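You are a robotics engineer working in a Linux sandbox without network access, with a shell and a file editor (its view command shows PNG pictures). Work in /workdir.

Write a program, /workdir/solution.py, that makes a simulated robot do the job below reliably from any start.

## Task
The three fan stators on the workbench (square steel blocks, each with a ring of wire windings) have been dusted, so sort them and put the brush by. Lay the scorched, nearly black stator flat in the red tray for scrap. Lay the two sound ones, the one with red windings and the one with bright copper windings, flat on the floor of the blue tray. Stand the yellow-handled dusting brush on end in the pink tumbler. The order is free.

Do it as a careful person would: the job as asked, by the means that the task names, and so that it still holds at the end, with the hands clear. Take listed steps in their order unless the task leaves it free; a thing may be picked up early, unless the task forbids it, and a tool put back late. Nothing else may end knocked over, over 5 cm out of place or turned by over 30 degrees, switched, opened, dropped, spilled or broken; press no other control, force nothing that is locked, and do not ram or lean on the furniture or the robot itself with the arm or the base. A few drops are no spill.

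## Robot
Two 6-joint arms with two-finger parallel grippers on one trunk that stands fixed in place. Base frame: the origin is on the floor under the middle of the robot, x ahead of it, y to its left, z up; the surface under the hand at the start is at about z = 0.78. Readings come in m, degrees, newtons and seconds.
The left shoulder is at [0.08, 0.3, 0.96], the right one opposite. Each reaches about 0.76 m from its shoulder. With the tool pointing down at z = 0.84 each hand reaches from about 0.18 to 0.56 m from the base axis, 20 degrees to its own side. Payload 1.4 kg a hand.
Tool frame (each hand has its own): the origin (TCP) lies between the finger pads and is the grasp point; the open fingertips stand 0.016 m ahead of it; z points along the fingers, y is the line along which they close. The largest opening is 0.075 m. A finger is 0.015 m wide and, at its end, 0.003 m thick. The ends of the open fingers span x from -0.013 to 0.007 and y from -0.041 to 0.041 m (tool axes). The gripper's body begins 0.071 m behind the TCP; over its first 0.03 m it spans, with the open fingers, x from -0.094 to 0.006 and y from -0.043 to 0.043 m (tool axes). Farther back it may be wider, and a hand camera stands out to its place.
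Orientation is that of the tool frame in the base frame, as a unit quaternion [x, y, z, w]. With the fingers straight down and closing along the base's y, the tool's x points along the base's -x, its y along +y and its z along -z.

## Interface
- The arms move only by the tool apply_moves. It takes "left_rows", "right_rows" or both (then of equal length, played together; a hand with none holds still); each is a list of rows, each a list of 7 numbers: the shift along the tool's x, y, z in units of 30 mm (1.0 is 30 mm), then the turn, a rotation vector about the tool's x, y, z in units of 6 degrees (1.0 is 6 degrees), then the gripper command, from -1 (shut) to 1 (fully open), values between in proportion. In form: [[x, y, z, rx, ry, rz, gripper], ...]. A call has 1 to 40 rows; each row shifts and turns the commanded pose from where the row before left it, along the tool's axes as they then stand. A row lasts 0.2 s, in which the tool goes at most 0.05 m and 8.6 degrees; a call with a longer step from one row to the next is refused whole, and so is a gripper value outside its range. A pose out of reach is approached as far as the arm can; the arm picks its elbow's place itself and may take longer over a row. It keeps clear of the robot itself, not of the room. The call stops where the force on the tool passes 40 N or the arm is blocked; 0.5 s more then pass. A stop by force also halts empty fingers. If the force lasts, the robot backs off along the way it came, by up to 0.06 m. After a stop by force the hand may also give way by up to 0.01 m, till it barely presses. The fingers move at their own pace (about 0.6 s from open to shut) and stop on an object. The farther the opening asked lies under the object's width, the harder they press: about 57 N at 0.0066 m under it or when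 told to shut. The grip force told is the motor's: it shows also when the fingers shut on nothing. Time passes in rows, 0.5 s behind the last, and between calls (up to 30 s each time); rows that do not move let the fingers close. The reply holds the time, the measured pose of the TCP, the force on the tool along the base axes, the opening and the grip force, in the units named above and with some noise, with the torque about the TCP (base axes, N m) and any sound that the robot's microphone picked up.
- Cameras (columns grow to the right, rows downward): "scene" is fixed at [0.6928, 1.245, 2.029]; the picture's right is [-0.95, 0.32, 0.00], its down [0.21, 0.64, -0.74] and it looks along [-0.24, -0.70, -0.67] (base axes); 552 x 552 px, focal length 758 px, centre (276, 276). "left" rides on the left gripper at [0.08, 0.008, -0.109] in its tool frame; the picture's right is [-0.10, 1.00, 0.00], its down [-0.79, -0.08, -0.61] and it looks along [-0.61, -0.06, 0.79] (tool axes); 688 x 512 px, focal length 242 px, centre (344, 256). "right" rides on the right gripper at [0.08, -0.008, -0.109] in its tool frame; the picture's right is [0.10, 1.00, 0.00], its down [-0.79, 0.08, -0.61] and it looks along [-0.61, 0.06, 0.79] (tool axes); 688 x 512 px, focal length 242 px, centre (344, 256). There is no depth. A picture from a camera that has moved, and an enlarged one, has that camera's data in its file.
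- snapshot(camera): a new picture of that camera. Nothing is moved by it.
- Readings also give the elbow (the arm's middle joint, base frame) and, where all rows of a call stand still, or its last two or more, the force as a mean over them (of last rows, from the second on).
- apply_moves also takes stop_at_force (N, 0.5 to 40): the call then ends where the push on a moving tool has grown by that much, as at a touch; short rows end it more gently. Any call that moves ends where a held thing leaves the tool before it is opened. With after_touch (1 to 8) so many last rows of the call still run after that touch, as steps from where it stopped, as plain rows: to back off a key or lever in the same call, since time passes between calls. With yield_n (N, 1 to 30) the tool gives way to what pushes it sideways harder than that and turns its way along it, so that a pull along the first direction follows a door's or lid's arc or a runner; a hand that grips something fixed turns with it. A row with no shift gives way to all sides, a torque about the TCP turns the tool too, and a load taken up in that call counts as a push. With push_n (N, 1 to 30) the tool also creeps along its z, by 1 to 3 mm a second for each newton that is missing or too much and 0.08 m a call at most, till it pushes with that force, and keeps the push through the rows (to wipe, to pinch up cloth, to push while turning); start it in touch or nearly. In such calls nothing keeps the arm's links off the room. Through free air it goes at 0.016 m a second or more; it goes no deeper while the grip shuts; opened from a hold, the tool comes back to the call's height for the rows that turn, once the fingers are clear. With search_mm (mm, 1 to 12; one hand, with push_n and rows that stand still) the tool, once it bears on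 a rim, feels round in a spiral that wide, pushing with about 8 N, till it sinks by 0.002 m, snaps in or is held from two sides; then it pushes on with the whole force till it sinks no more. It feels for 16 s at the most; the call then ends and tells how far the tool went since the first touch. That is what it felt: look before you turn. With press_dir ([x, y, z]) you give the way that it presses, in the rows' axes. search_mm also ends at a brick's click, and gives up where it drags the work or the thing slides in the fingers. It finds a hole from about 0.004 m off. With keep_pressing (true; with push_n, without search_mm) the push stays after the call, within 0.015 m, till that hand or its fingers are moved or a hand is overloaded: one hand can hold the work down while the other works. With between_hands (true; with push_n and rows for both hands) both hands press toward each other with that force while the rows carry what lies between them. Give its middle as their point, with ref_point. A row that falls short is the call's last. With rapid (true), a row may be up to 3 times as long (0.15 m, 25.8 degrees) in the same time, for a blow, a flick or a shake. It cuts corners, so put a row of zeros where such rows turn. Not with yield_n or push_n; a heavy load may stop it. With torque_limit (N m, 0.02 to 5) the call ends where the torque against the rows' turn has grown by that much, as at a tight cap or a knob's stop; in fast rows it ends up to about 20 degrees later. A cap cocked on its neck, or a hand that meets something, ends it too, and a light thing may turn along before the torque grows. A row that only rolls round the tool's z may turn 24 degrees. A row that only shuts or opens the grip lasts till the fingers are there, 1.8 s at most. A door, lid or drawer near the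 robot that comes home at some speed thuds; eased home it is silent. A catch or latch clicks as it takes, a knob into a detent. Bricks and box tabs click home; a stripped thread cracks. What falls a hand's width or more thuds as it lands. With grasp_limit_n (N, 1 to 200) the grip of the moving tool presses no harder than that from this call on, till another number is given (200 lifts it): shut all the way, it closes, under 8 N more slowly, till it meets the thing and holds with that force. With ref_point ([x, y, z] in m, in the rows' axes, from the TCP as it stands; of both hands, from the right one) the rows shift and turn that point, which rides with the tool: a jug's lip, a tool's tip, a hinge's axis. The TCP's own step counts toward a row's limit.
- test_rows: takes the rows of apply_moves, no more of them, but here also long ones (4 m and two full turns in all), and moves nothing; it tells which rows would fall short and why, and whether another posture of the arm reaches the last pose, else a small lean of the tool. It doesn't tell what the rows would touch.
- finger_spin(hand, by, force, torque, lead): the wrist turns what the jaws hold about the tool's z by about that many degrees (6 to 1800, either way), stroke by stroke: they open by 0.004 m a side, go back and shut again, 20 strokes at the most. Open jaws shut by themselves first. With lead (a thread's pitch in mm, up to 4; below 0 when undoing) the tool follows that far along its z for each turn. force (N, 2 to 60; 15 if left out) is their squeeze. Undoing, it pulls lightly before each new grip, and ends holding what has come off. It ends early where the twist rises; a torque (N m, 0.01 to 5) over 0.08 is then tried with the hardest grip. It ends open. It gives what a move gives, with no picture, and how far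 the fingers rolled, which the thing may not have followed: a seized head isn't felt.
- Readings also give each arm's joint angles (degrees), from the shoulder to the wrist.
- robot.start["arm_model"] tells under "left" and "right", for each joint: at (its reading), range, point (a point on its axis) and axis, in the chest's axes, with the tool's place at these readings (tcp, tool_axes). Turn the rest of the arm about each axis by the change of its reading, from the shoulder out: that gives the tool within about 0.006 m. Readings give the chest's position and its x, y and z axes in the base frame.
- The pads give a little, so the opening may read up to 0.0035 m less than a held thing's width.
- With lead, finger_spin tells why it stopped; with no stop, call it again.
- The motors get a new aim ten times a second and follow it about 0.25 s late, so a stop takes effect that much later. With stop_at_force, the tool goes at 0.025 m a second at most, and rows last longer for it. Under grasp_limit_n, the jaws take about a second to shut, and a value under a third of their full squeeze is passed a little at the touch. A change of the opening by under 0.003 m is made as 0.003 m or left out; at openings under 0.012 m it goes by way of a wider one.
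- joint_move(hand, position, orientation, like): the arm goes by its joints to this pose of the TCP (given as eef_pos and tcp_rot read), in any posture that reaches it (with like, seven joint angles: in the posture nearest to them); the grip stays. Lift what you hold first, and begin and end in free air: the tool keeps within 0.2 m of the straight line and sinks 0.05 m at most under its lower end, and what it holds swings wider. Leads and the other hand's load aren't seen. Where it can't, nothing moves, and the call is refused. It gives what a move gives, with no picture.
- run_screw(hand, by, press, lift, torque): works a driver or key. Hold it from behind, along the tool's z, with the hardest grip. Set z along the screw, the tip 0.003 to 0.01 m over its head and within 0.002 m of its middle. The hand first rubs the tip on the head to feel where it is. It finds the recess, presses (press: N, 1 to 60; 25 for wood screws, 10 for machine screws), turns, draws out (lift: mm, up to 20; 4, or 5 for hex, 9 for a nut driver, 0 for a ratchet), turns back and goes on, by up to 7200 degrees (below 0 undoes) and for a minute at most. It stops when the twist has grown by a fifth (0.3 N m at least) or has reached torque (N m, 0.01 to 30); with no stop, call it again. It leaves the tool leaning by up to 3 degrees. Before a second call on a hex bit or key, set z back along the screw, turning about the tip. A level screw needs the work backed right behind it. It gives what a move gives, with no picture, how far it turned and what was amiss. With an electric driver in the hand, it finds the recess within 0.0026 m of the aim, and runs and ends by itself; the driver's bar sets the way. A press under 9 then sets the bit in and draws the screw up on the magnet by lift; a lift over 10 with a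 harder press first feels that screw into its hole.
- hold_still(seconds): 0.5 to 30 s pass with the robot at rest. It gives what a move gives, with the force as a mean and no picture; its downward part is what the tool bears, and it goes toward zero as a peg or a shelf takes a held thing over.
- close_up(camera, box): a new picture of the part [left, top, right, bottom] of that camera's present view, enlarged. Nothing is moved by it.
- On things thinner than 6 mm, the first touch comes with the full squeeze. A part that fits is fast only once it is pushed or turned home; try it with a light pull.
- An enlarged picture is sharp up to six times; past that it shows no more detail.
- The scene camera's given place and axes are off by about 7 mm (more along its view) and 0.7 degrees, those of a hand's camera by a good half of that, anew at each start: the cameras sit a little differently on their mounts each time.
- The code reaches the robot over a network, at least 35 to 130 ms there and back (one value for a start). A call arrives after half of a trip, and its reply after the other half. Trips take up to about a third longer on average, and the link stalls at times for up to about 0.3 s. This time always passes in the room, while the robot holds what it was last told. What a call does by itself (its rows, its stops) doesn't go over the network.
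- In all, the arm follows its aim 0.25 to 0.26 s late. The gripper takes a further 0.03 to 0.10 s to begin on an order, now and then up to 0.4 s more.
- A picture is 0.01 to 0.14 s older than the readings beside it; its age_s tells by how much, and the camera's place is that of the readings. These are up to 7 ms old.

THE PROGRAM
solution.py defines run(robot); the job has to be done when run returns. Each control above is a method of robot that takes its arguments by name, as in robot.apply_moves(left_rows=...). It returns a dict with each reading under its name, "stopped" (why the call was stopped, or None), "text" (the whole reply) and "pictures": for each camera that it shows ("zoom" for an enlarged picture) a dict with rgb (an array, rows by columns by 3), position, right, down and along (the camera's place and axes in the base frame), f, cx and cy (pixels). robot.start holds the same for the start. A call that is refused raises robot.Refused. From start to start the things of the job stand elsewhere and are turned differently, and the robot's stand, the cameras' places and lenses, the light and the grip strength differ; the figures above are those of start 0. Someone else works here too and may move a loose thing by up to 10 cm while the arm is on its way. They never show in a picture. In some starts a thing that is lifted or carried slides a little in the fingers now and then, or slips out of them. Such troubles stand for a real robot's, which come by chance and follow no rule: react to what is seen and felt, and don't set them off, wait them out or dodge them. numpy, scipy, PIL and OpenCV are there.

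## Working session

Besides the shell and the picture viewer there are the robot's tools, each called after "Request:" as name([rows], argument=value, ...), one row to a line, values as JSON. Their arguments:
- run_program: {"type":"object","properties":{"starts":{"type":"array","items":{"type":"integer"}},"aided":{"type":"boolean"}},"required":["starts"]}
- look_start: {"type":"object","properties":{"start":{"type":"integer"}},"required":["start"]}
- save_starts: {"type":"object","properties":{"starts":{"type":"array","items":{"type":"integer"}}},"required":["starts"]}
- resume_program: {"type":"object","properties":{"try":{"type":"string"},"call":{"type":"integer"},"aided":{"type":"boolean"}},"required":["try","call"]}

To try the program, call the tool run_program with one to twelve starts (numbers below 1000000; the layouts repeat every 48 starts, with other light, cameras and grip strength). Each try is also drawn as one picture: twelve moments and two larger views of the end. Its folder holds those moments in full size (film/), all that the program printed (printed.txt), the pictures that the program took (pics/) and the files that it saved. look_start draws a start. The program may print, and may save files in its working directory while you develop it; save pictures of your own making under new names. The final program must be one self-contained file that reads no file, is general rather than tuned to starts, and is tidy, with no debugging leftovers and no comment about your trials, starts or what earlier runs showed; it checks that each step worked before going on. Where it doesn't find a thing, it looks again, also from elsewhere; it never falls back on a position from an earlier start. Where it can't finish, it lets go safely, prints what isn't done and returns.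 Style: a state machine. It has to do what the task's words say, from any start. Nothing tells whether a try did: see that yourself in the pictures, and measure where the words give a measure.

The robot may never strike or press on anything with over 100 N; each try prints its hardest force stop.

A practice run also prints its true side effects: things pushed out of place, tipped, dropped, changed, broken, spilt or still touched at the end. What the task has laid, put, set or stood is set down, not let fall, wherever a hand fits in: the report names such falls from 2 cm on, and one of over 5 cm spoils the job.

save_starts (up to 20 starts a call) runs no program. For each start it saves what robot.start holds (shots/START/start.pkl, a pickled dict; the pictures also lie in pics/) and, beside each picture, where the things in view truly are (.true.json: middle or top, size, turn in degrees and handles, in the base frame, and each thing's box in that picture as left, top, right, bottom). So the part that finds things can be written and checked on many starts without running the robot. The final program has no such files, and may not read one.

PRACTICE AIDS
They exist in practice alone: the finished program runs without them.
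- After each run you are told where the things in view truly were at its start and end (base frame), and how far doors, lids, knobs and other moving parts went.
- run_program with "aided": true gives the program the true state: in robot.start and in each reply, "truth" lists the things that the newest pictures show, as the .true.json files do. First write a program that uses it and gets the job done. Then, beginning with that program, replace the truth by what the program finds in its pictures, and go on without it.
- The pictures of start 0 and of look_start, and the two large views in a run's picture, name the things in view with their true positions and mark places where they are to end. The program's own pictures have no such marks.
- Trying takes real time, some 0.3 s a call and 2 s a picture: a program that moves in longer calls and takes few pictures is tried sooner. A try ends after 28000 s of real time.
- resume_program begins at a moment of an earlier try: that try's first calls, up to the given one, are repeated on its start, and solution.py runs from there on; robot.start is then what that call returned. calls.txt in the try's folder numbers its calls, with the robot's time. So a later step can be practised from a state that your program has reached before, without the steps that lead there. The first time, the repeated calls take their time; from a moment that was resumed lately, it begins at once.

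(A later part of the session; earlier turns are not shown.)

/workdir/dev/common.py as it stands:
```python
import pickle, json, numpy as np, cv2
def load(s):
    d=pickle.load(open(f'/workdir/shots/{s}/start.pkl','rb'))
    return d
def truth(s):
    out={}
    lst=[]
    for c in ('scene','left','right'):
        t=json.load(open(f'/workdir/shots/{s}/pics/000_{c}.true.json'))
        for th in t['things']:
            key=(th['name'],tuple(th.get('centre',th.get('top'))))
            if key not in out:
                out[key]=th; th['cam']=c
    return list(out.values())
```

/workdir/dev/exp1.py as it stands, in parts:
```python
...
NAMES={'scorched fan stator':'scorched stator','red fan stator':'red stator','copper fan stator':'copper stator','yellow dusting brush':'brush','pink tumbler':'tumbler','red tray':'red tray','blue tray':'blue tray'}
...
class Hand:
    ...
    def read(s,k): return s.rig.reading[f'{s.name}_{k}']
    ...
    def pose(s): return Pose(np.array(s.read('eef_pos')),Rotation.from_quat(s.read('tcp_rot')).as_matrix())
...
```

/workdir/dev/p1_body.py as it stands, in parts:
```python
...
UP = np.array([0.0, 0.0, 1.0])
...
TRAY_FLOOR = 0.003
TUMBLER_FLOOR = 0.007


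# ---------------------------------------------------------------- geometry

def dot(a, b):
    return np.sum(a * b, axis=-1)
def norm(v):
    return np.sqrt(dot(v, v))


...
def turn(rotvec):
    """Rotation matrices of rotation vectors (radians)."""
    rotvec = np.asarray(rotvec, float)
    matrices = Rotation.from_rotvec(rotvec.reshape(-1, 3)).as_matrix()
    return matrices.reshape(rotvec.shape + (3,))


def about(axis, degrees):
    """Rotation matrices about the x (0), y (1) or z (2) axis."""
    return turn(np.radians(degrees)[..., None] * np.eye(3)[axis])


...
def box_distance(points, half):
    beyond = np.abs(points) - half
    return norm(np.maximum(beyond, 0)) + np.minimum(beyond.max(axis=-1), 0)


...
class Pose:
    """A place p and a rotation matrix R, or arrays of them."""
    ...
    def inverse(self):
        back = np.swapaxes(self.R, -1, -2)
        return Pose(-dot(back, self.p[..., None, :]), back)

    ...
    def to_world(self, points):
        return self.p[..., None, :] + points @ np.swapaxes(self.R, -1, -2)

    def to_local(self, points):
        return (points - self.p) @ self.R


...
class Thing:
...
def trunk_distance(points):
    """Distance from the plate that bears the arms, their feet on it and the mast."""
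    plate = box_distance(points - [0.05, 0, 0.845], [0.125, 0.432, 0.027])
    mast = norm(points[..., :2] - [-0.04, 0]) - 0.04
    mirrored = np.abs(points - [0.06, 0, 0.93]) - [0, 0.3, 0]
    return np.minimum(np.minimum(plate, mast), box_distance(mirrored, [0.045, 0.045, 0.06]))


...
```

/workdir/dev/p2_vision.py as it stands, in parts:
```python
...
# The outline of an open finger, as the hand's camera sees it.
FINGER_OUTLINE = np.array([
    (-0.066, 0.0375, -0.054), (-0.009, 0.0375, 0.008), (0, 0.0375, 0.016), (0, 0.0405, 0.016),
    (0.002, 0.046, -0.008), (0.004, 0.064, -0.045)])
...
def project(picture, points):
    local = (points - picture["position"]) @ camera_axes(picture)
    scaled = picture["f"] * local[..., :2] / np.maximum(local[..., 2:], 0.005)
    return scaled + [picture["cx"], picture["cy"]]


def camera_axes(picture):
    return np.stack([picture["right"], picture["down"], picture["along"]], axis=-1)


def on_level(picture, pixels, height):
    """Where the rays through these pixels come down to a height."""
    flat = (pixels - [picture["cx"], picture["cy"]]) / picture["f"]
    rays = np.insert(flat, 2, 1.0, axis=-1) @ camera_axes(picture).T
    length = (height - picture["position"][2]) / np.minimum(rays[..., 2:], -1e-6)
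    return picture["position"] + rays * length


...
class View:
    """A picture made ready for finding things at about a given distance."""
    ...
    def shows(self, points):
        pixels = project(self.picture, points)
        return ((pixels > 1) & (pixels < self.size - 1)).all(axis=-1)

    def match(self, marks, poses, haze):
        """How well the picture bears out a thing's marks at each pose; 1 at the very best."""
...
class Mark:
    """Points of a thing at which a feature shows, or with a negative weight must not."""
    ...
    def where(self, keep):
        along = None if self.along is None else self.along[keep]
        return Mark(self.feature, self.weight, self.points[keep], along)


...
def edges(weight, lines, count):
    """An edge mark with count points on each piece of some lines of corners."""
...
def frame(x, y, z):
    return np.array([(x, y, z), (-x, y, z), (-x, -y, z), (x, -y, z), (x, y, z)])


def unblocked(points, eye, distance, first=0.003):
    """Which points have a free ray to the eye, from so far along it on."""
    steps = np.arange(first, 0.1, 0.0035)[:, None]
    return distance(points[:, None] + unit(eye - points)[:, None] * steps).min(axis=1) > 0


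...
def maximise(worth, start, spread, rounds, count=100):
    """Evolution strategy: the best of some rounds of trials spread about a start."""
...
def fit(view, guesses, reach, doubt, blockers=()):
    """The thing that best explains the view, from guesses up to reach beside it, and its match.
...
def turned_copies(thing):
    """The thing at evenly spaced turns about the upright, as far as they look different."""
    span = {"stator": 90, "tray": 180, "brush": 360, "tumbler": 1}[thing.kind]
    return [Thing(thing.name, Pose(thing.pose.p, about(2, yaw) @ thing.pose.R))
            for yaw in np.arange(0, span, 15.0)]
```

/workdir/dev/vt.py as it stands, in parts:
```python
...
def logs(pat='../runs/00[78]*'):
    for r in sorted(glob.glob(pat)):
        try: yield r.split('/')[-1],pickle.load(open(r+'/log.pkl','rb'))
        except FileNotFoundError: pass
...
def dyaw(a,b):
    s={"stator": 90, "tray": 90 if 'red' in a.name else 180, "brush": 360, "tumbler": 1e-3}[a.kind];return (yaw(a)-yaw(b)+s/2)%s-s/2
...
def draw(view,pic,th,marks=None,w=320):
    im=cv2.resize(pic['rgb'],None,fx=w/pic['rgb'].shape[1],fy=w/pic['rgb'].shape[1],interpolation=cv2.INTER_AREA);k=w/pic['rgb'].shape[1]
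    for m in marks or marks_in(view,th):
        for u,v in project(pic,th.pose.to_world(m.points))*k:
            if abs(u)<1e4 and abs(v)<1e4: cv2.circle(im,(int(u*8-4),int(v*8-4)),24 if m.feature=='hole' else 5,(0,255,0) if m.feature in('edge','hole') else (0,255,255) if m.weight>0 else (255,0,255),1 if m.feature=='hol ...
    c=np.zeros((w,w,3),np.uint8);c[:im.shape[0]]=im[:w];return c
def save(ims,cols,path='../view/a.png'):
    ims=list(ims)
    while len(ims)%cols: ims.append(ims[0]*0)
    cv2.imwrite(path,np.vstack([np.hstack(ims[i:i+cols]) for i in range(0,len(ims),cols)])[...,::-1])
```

View /workdir/view/a.png

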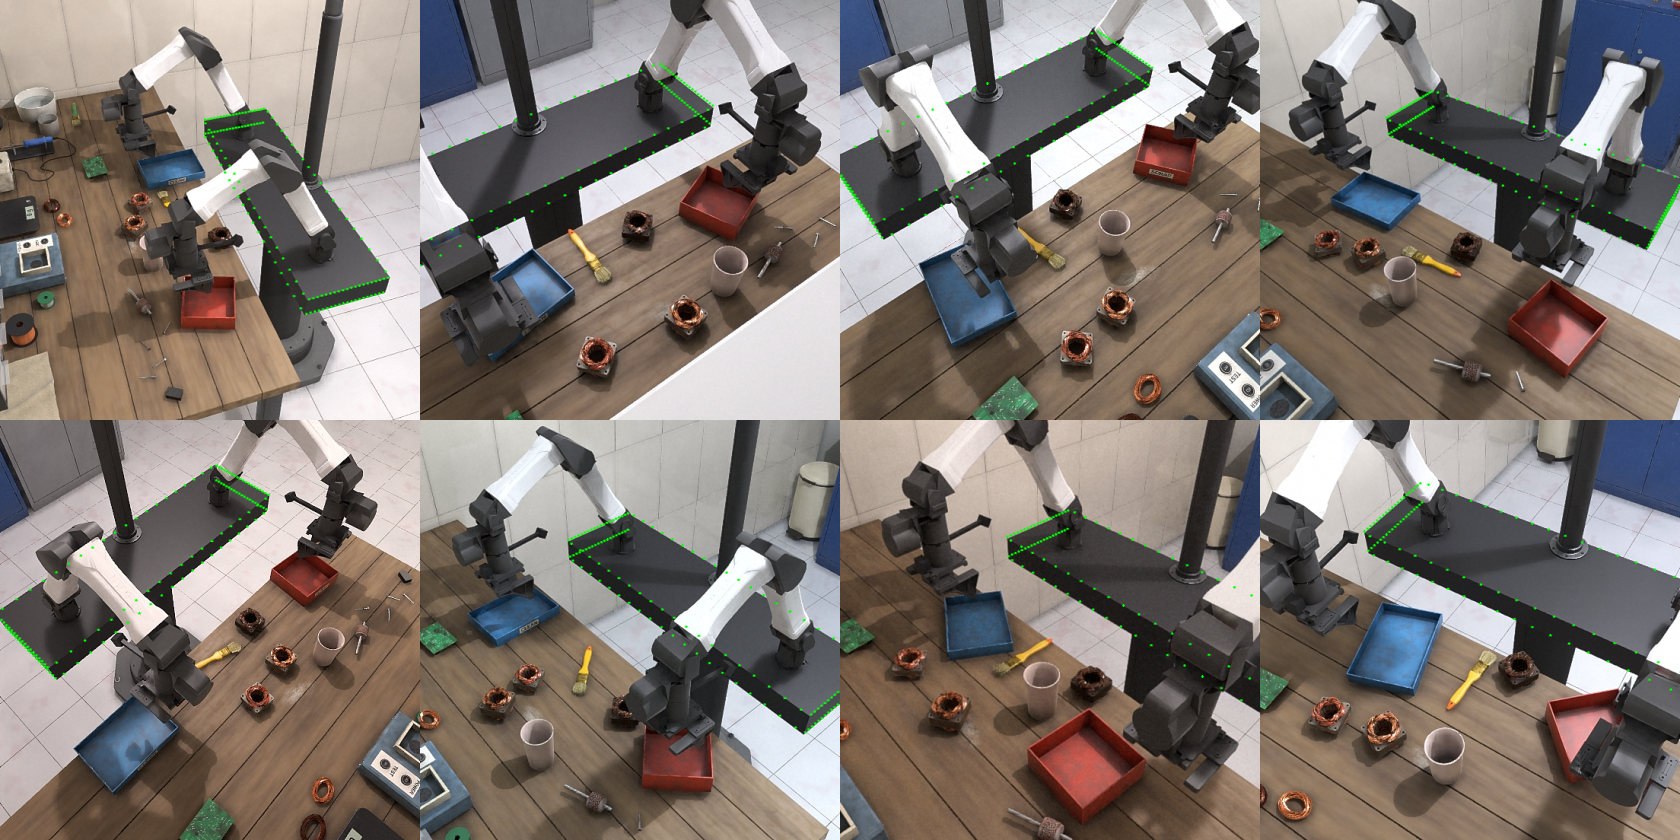

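```bash
cd /workdir/dev; python3 - <<'E'
import re
s=open('p1_body.py').read()
s=s.replace('''TUMBLER_FLOOR = 0.007
''','''TUMBLER_FLOOR = 0.007

# The plate of the trunk that bears the arms.
PLATE_MIDDLE = np.array([0.041, 0.0, 0.825])
PLATE_HALF = np.array([0.121, 0.4335, 0.030])
''')
s=s.replace("box_distance(points - [0.05, 0, 0.845], [0.125, 0.432, 0.027])","box_distance(points - PLATE_MIDDLE, PLATE_HALF)")
s=s.replace("box_distance(mirrored, [0.045, 0.045, 0.06])","box_distance(mirrored, [0.045, 0.045, 0.07])")
open('p1_body.py','w').write(s)
s=open('p2_vision.py').read()
s+='''

def plate_marks(eye):
    x, y, z = PLATE_HALF
    outline = edges(1.0, [frame(x, y, z) + PLATE_MIDDLE, frame(x, y, -z) + PLATE_MIDDLE], 30)
    return [outline.where(unblocked(outline.points, eye, trunk_distance))]


def finger_marks(tool):
    outlines = [FINGER_OUTLINE * [1, side, 1] for side in (-1, 1)]
    flesh = [outline[[1, 4]].mean(axis=0) + share * (outline[[0, 5]].mean(axis=0) - outline[1])
             for outline in outlines for share in np.linspace(0, 0.8, 8)]
    return [edges(1.0, [tool.to_world(outline) for outline in outlines], 10),
            Mark("grey", 0.3, tool.to_world(np.array(flesh)))]


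def mount_error(picture, marks, shift, degrees):
    """How a camera really sits, in its stated axes, judged by marks on the robot itself."""
    stated = Pose(picture["position"], camera_axes(picture))
    view = View(picture, norm(marks[0].points.mean(axis=0) - stated.p))
    marks = [mark.where(view.shows(mark.points)) for mark in marks]
    doubt = np.repeat([shift, np.radians(degrees)], 3)

    def errors(changes):
        return Pose(changes[..., :3], turn(changes[..., 3:]))

    def worth(changes, haze):
        seeming = stated @ errors(changes).inverse() @ stated.inverse()
        return view.match(marks, seeming, haze / view.mm) - 0.003 * norm(changes / doubt) ** 2

    change = np.zeros(6)
    for haze, spread in ((3.0, 1.5), (1.0, 0.5), (0.4, 0.2)):
        change, _ = maximise(lambda c: worth(c, haze), change, doubt * spread, 6, count=300)
    return errors(change)


def corrected(picture, error):
    true = Pose(picture["position"], camera_axes(picture)) @ error
    return {**picture, "position": true.p, **dict(zip(("right", "down", "along"), true.R.T))}
'''
open('p2_vision.py','w').write(s)
E
cat > t20.py <<'E'
from vt import *
from common import *
from exp1 import NAMES
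out=pickle.load(open('camfix.pkl','rb'));E=[]
t0=time.time()
for s in range(48):
    pic=load(s)['pictures']['scene'];c,x=out[s];R=turn(x[3:])
    P=np.array([t['centre'] for t in truth(s) if t['name'] in NAMES and 'centre' in t]);px=project(pic,c+(P-c)@R.T+x[:3])
    good=corrected(pic,mount_error(pic,plate_marks(pic['position']),0.007,0.5))
    E.append([norm(on_level(q,px,P[:,2:])-P).max()*1000 for q in(pic,good)])
print(np.round(E).astype(int).T,(time.time()-t0)/48)
E
python3 t20.py
cat > t21.py <<'E'
from vt import *
from common import *
import p2_vision as V
data=[]
for s in range(0,48):
    if s==10: continue
    d=load(s)
    for c in('left','right'):
        data.append((d['pictures'][c],Pose(np.array(d[c+'_eef_pos']),Rotation.from_quat(d[c+'_tcp_rot']).as_matrix())))
# first guess of the outline from the mean picture of the left camera
cam=dict(position=np.array([.08,.0077,-.1103]),right=np.array([-.0976,.9952,0]),down=np.array([-.7873,-.0773,-.6117]),along=np.array([-.6088,-.0596,.7911]),f=242.5,cx=344,cy=256)
print(project(cam,FINGER_OUTLINE*[1,-1,1]).round(),project(cam,FINGER_OUTLINE).round())
L=[(283,335),(282,250),(280,233),(276,233),(257,263),(192,323)];Rr=[(421,320),(409,238),(410,224),(414,224),(438,252),(505,302)]
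from scipy.optimize import least_squares
O=[]
for i in range(6):
    r=least_squares(lambda p:np.r_[project(cam,p*[1,-1,1])-L[i],project(cam,p)-Rr[i],(p-FINGER_OUTLINE[i])*150],FINGER_OUTLINE[i]);O.append(r.x);print(r.x.round(4),r.fun.round(1))
V.FINGER_OUTLINE[:]=O
for it in range(2):
    errs=[mount_error(p,finger_marks(T),0.003,0.3) for p,T in data]
    views=[(View(corrected(p,e),0.13),T) for (p,T),e in zip(data,errs)]
    # mean displacement of the TCP, in tool axes
    D=np.array([T.to_local((Pose(p['position'],camera_axes(p))@e@Pose(p['position'],camera_axes(p)).inverse()).to_world(T.p[None])[0]) for (p,T),e in zip(data,errs)])
    print('left',D[::2].mean(0).round(4),'right',D[1::2].mean(0).round(4),D.std(0).round(4))
    base=V.FINGER_OUTLINE.copy()
    def worth(X):
        o=[]
        for x in X:
            V.FINGER_OUTLINE[:]=base+x.reshape(6,3);m=finger_marks(Pose(np.zeros(3),np.eye(3)))[:1]
            o.append(np.mean([v.match(m,Pose(T.p[None],T.R[None]),0.3)[0] for v,T in views[:40]])-0.002*((x/0.002)**2).sum())
        return np.array(o)
    x,val=maximise(worth,np.zeros(18),[0.0004]*18,10,140);V.FINGER_OUTLINE[:]=base+x.reshape(6,3)-D.mean(0)*[1,0,1];print(val,V.FINGER_OUTLINE.round(4).tolist())
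errs=[mount_error(p,finger_marks(T),0.003,0.3) for p,T in data]
sc=[View(corrected(p,e),.13).match(finger_marks(T),Pose(np.zeros((1,3)),np.eye(3)[None]),0.3)[0] for (p,T),e in zip(data,errs)];print(np.sort(sc).round(2))
ims=[]
for i in list(np.argsort(sc)[:6])+[0,1,2]:
    p,T=data[i];q=corrected(p,errs[i]);q={**q,'rgb':cv2.resize(q['rgb'][200:360,180:520],None,fx=2,fy=2),'f':q['f']*2,'cx':(344-180)*2,'cy':(256-200)*2}
    ims.append(draw(None,q,Thing('brush',Pose(np.zeros(3),np.eye(3))),finger_marks(T),560)[:264])
save(ims,3)
E
time python3 t21.py
```

```text
[[18 18 10  8 14 17  9 18 25 20 18 20 21 26 13 22  9 29 11  9 11 12 20 12
   6 36 10 17 15 20 11  5 15 13 14 13 15 27 14 14 14 16 33 13 10 10 13 26]
 [ 2  3  4  3  3  2  3  3  6  1 50  6  4  2  3  3  4  4  2  2  4  1  4  4
   2  2  6  3  2  4  5  1  6  2  8  2  1  4  1  2  3  4  6  4  1  5  7  8]] 0.1512051522731781
[[289. 406.]
 [286. 258.]
 [284. 239.]
 [280. 239.]
 [260. 261.]
 [192. 316.]] [[425. 400.]
 [408. 248.]
 [406. 229.]
 [411. 228.]
 [432. 248.]
 [507. 296.]]
[-0.0408  0.0409 -0.023 ] [ 0.  -3.2  0.4  3.5  3.8  0.5  4.6]
[-0.0032  0.0384  0.0094] [ 0.2 -0.9  0.3  0.9  0.9  0.1  0.2]
[0.0025 0.0401 0.0179] [-0.   1.  -0.2 -0.9  0.4  0.4  0.3]
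[0.0028 0.0424 0.0174] [ 0.1  1.4 -0.2 -1.3  0.4  0.3  0.2]
[-0.0026  0.0503 -0.0046] [-0.7  1.6 -0.9 -1.4 -0.7  0.6  0.5]
[ 0.0061  0.0604 -0.0499] [ 0.4 -0.6  0.4  0.5  0.3 -0.5 -0.7]
left [ 0.0025  0.0008 -0.0052] right [ 0.001   0.0001 -0.0048] [0.0035 0.0029 0.0041]
0.8348225999766716 [[-0.0426, 0.0409, -0.0177], [-0.0053, 0.0378, 0.015], [0.0006, 0.0403, 0.0227], [0.0015, 0.0419, 0.0221], [-0.0039, 0.0503, 0.0001], [0.0041, 0.0602, -0.0449]]
left [ 0.0009  0.0009 -0.0005] right [-0.0006  0.0001 -0.0001] [0.0035 0.0029 0.0041]
0.8404161930600307 [[-0.0428, 0.041, -0.0171], [-0.0061, 0.0378, 0.0152], [0.0004, 0.0405, 0.0232], [0.0014, 0.0417, 0.0223], [-0.0042, 0.0506, -0.0001], [0.0039, 0.0603, -0.0446]]
[1.06 1.06 1.07 1.07 1.07 1.08 1.08 1.08 1.09 1.09 1.09 1.09 1.1  1.1
 1.1  1.1  1.1  1.11 1.11 1.11 1.11 1.11 1.11 1.11 1.11 1.11 1.11 1.12
 1.12 1.12 1.12 1.12 1.12 1.12 1.13 1.13 1.13 1.13 1.13 1.13 1.13 1.13
 1.13 1.13 1.13 1.14 1.14 1.14 1.14 1.14 1.14 1.14 1.14 1.14 1.14 1.14
 1.14 1.14 1.14 1.15 1.15 1.15 1.15 1.15 1.15 1.15 1.15 1.15 1.16 1.16
 1.16 1.16 1.16 1.16 1.16 1.16 1.17 1.17 1.17 1.17 1.17 1.17 1.18 1.18
 1.18 1.18 1.18 1.18 1.18 1.18 1.18 1.18 1.19 1.19]
real	1m0.062s
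user	0m55.031s
sys	0m4.379s
```

View /workdir/view/a.png

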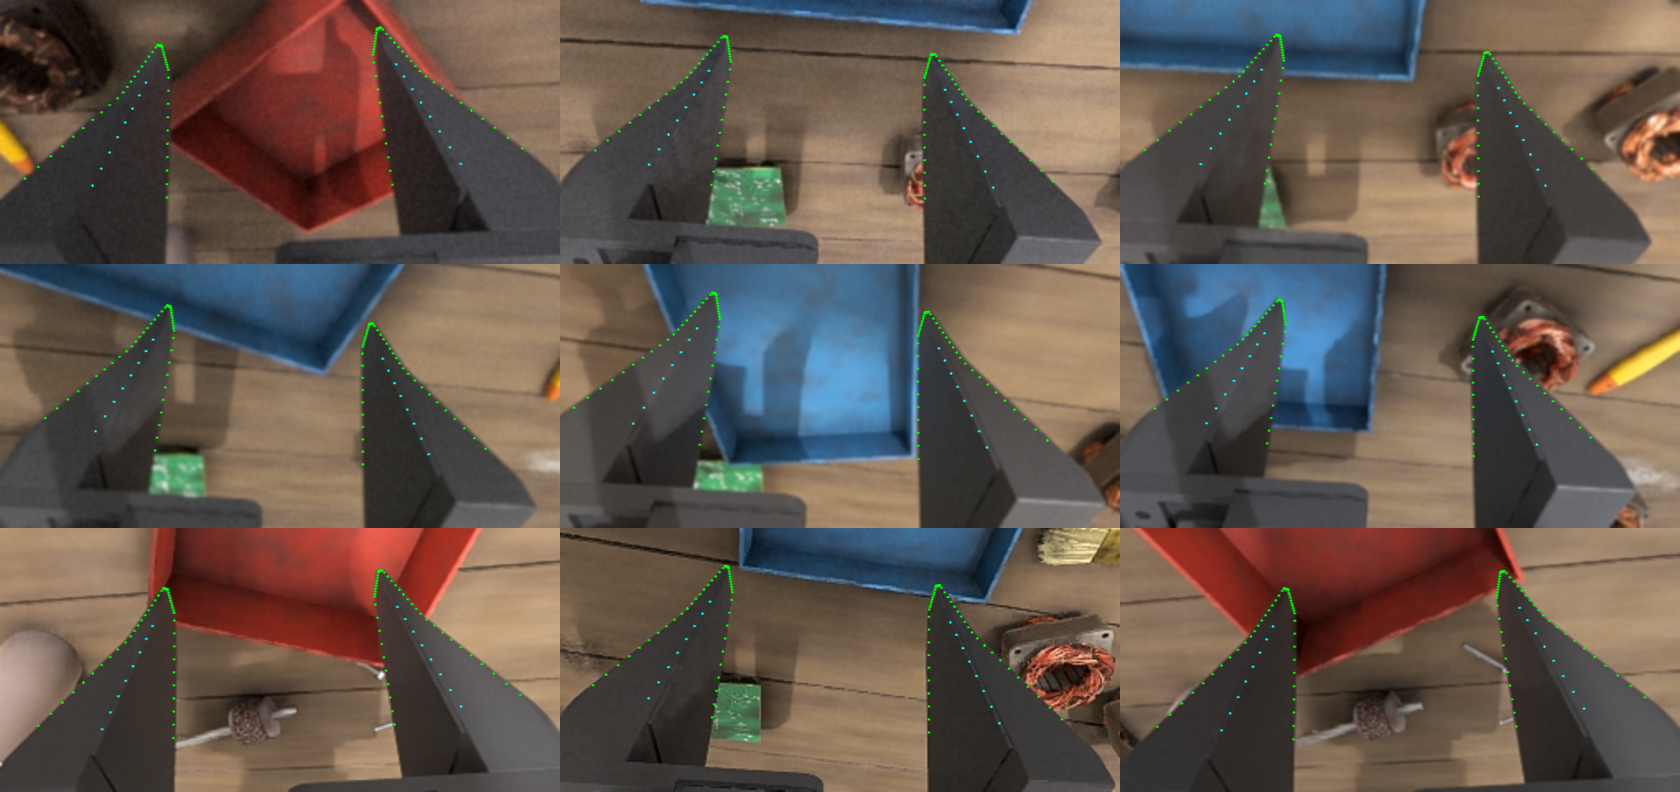

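```bash
cd /workdir/dev; python3 - <<'E'
import numpy as np,re
O=np.array([[-0.0428, 0.041, -0.0171], [-0.0061, 0.0378, 0.0152], [0.0004, 0.0405, 0.0232], [0.0014, 0.0417, 0.0223], [-0.0042, 0.0506, -0.0001], [0.0039, 0.0603, -0.0446]])
c=np.array([.08,0,-.1103]);k=np.array([.915,.97,.949,.949,.949,.949])[:,None]
O=(c+(O-c)*k).round(4);print(O.tolist())
s=open('p2_vision.py').read()
a=s.index('FINGER_OUTLINE = np.array([');b=s.index('])',a)+2
f=lambda r:'('+', '.join(f'{v:.4f}' for v in r)+')'
s=s[:a]+'FINGER_OUTLINE = np.array([\n    '+', '.join(f(r) for r in O[:3])+',\n    '+', '.join(f(r) for r in O[3:])+'])'+s[b:]
open('p2_vision.py','w').write(s)
E
cat >> vt.py <<'E'
def tool(e,h=None):
    h=h or e['camera'];r=e['reading'];return Pose(np.array(r[h+'_eef_pos']),Rotation.from_quat(r[h+'_tcp_rot']).as_matrix())
def mounts(log):
    M={'scene':mount_error(log[0]['cam'],plate_marks(log[0]['cam']['position']),0.007,0.5)}
    for e in log:
        if e['camera'] not in M and e['tag'].startswith('look1') and 'stator' in e['tag']: M[e['camera']]=mount_error(e['cam'],finger_marks(tool(e)),0.004,0.3)
    return M
def level(th,about_p):
    z=th.pose.R[:,2];R=turn(np.cross(z,UP)*np.arccos(z[2])/max(norm(np.cross(z,UP)),1e-9));return Thing(th.name,Pose(about_p+R@(th.pose.p-about_p),R@th.pose.R))
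E
cat > t22.py <<'E'
from vt import *
ims=[];rng=np.random.default_rng(0)
for r,log in logs():
    M=mounts(log);e=log[0]
    print(r,'scene',[int(1000*norm(fit(View(corrected(z,M['scene']),norm(true(e,n).pose.p-z['position'])),turned_copies(true(e,n)),0.02,(0,0))[0].pose.p-true(e,n).pose.p)) for n,z in e['zoom'].items()]);out=[];last=None
    for e in log:
        tag=e['tag'].split()[0]
        if e['camera']=='scene' or tag not in('look1','look2','over') or e['camera'] not in M: continue
        for n,z in e['zoom'].items():
            if n=='tumbler': continue
            if 'stator' not in n: z=e['cam']
            z=corrected(z,M[e['camera']]);T=true(e,n);v=View(z,norm(T.pose.p-z['position']))
            th,sc=fit(v,[Thing(n,Pose(T.pose.p+rng.normal(size=3)*[.008,.008,.003],about(2,a)@T.pose.R)) for a in(-4,4.)],0.03,(0.008,4));L=level(th,tool(e).p)
            if n!=last: out.append('\n   '+n[:3]+n.split()[-1][:2])
            last=n
            out.append(f"{sc:.2f} {((L.pose.p-T.pose.p)*1000).round().astype(int)} y{dyaw(L,T):.0f} t{np.degrees(th.pose.R[:2,2]).round().astype(int)}")
            ims.append((sc if 'stator' in n else sc-.15,draw(v,z,th,w=275)))
    print(' | '.join(out))
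ims.sort(key=lambda a:a[0]);save([a for _,a in ims[:18]],6)
E
time python3 t22.py | tr -s ' '
```

```text
[[-0.0324, 0.0375, -0.025], [-0.0035, 0.0367, 0.0114], [0.0045, 0.0384, 0.0164], [0.0054, 0.0396, 0.0155], [0.0001, 0.048, -0.0057], [0.0078, 0.0572, -0.048]]
007_start49 scene [2, 1, 2, 4, 1, 1, 3]

 scost | 0.66 [-1 0 0] y0 t[-1 -1] | 0.69 [2 0 0] y0 t[ 0 -1] | 
 redtr | 0.65 [ 1 -2 1] y2 t[ 0 -2] | 
 redst | 0.74 [3 6 4] y-0 t[-4 1] | 0.70 [2 6 6] y-0 t[-5 1] | 
 blutr | 0.78 [0 3 6] y-1 t[-4 3] | 
 copst | 0.64 [ 1 11 12] y-4 t[-3 1] | 0.72 [ 1 8 11] y-2 t[-3 0] | 
 blutr | 0.89 [-3 8 0] y-1 t[-3 3] | 
 brubr | 0.90 [ 2 5 -5] y2 t[ 0 -1] | 0.89 [1 7 0] y-1 t[-1 -1]
008_start48 scene [1, 0, 1, 0, 1, 2, 0]

 scost | 0.65 [ -3 -10 1] y1 t[-3 2] | 0.67 [ -3 -11 1] y1 t[-3 2] | 
 redtr | 0.62 [ 5 2 -11] y1 t[-1 -1] | 
 redst | 0.74 [-5 -2 1] y-5 t[-2 -1] | 0.73 [-4 -2 1] y-5 t[-1 0] | 
 blutr | 0.68 [-40 5 -6] y-2 t[3 2] | 
 copst | 0.73 [-2 0 -2] y-3 t[-1 -2] | 0.62 [-1 0 -1] y-3 t[ 0 -3] | 
 blutr | 0.76 [ 3 -3 2] y-4 t[ 1 -1] | 
 brubr | 0.89 [ 2 -3 -1] y-4 t[ 0 -1] | 0.82 [2 1 1] y-3 t[ 0 -1]
008_start58 scene [3, 3, 4, 2, 3, 3, 4]

 scost | 0.64 [-1 -1 -2] y6 t[-1 0] | 0.63 [-2 -2 -2] y6 t[-1 0] | 
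 redtr | 0.65 [-1 -2 1] y5 t[ 0 -1] | 
 redst | 0.67 [-4 -7 -2] y6 t[0 2] | 0.69 [-5 -8 -1] y5 t[-1 2] | 
 blutr | 0.54 [-5 5 3] y8 t[ 2 -2] | 
 copst | 0.69 [-7 -1 -6] y6 t[-1 3] | 0.68 [-6 -2 -6] y6 t[-1 3] | 
 blutr | 0.45 [-10 -3 2] y7 t[2 3] | 
 brubr | 0.75 [-12 -7 -9] y5 t[-3 1] | 0.78 [-9 -7 -7] y5 t[-4 3]
008_start71 scene [4, 5, 7, 4, 7, 3, 5]

 scost | 0.61 [ 0 -1 -4] y-2 t[2 0] | 0.64 [ 1 0 -5] y-2 t[3 1] | 
 redtr | 0.64 [-1 -5 3] y-3 t[2 2] | 
 redst | 0.72 [5 4 3] y2 t[1 0] | 0.72 [4 3 4] y0 t[2 3] | 
 blutr | 0.64 [0 2 4] y1 t[-3 -1] | 
 copst | 0.65 [4 3 3] y4 t[0 0] | 0.52 [17 7 2] y9 t[ 6 -2] | 
 blutr | 0.76 [-4 0 2] y1 t[1 0] | 
 brubr | 0.87 [-2 5 -1] y-4 t[ 0 -1] | 0.84 [ 1 6 -5] y-4 t[ 1 -1]
008_start75 scene [2, 2, 3, 2, 3, 2, 0]

 scost | 0.70 [-5 -5 1] y4 t[-3 0] | 0.68 [-3 -4 2] y4 t[-2 0] | 
 redtr | 0.67 [-5 3 2] y5 t[-4 1] | 
 redst | 0.69 [ 1 -3 -3] y1 t[2 0] | 0.65 [ 2 -6 -3] y1 t[3 0] | 
 blutr | 0.85 [-6 4 -6] y-2 t[0 1] | 
 copst | 0.69 [ 5 -1 -5] y1 t[3 0] | 0.68 [ 6 1 -6] y-1 t[3 3] | 
 blutr | 0.74 [ 6 5 -2] y1 t[ 2 -2] | 
 brubr | 0.92 [-2 0 -2] y-1 t[1 0] | 0.85 [-1 3 -4] y2 t[-1 1]
008_start84 scene [2, 1, 0, 3, 1, 3, 1]

 scost | 0.66 [ 0 -5 -1] y-1 t[1 1] | 0.67 [-1 -6 -1] y-0 t[0 1] | 
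 redtr | 0.89 [2 2 0] y0 t[ 0 -1] | 
 redst | 0.70 [ 8 0 -3] y3 t[4 5] | 0.67 [ 9 -4 -2] y4 t[5 3] | 
 blutr | 0.62 [-21 -21 -3] y5 t[-3 3] | 
 copst | 0.74 [ 6 3 -5] y3 t[-1 0] | 0.75 [ 7 4 -4] y4 t[-1 1] | 
 blutr | 0.95 [ 9 5 -6] y2 t[-1 2] | 
 brubr | 0.93 [ 1 -17 7] y-1 t[ 0 -2] | 0.82 [ 1 -20 6] y-0 t[ 0 -2]
008_start89 scene [0, 1, 0, 2, 0, 0, 1]

 scost | 0.66 [2 5 0] y0 t[2 1] | 0.65 [2 4 1] y0 t[3 0] | 
 redtr | 0.65 [-10 4 0] y-0 t[-4 3] | 
 redst | 0.69 [ 7 10 11] y-3 t[1 2] | 0.63 [ 3 8 10] y-4 t[-1 2] | 
 blutr | 0.93 [15 2 4] y-1 t[-1 1] | 
 copst | 0.69 [-1 10 12] y-0 t[-2 -2] | 0.45 [ 4 21 11] y-4 t[-2 1] | 
 blutr | 0.59 [-10 -17 10] y-3 t[ 3 -2] | 
 brubr | 0.87 [ 4 18 3] y-1 t[1 1] | 0.86 [-2 15 4] y-1 t[0 0]
real	0m19.999s
user	0m19.020s
sys	0m0.777s
```

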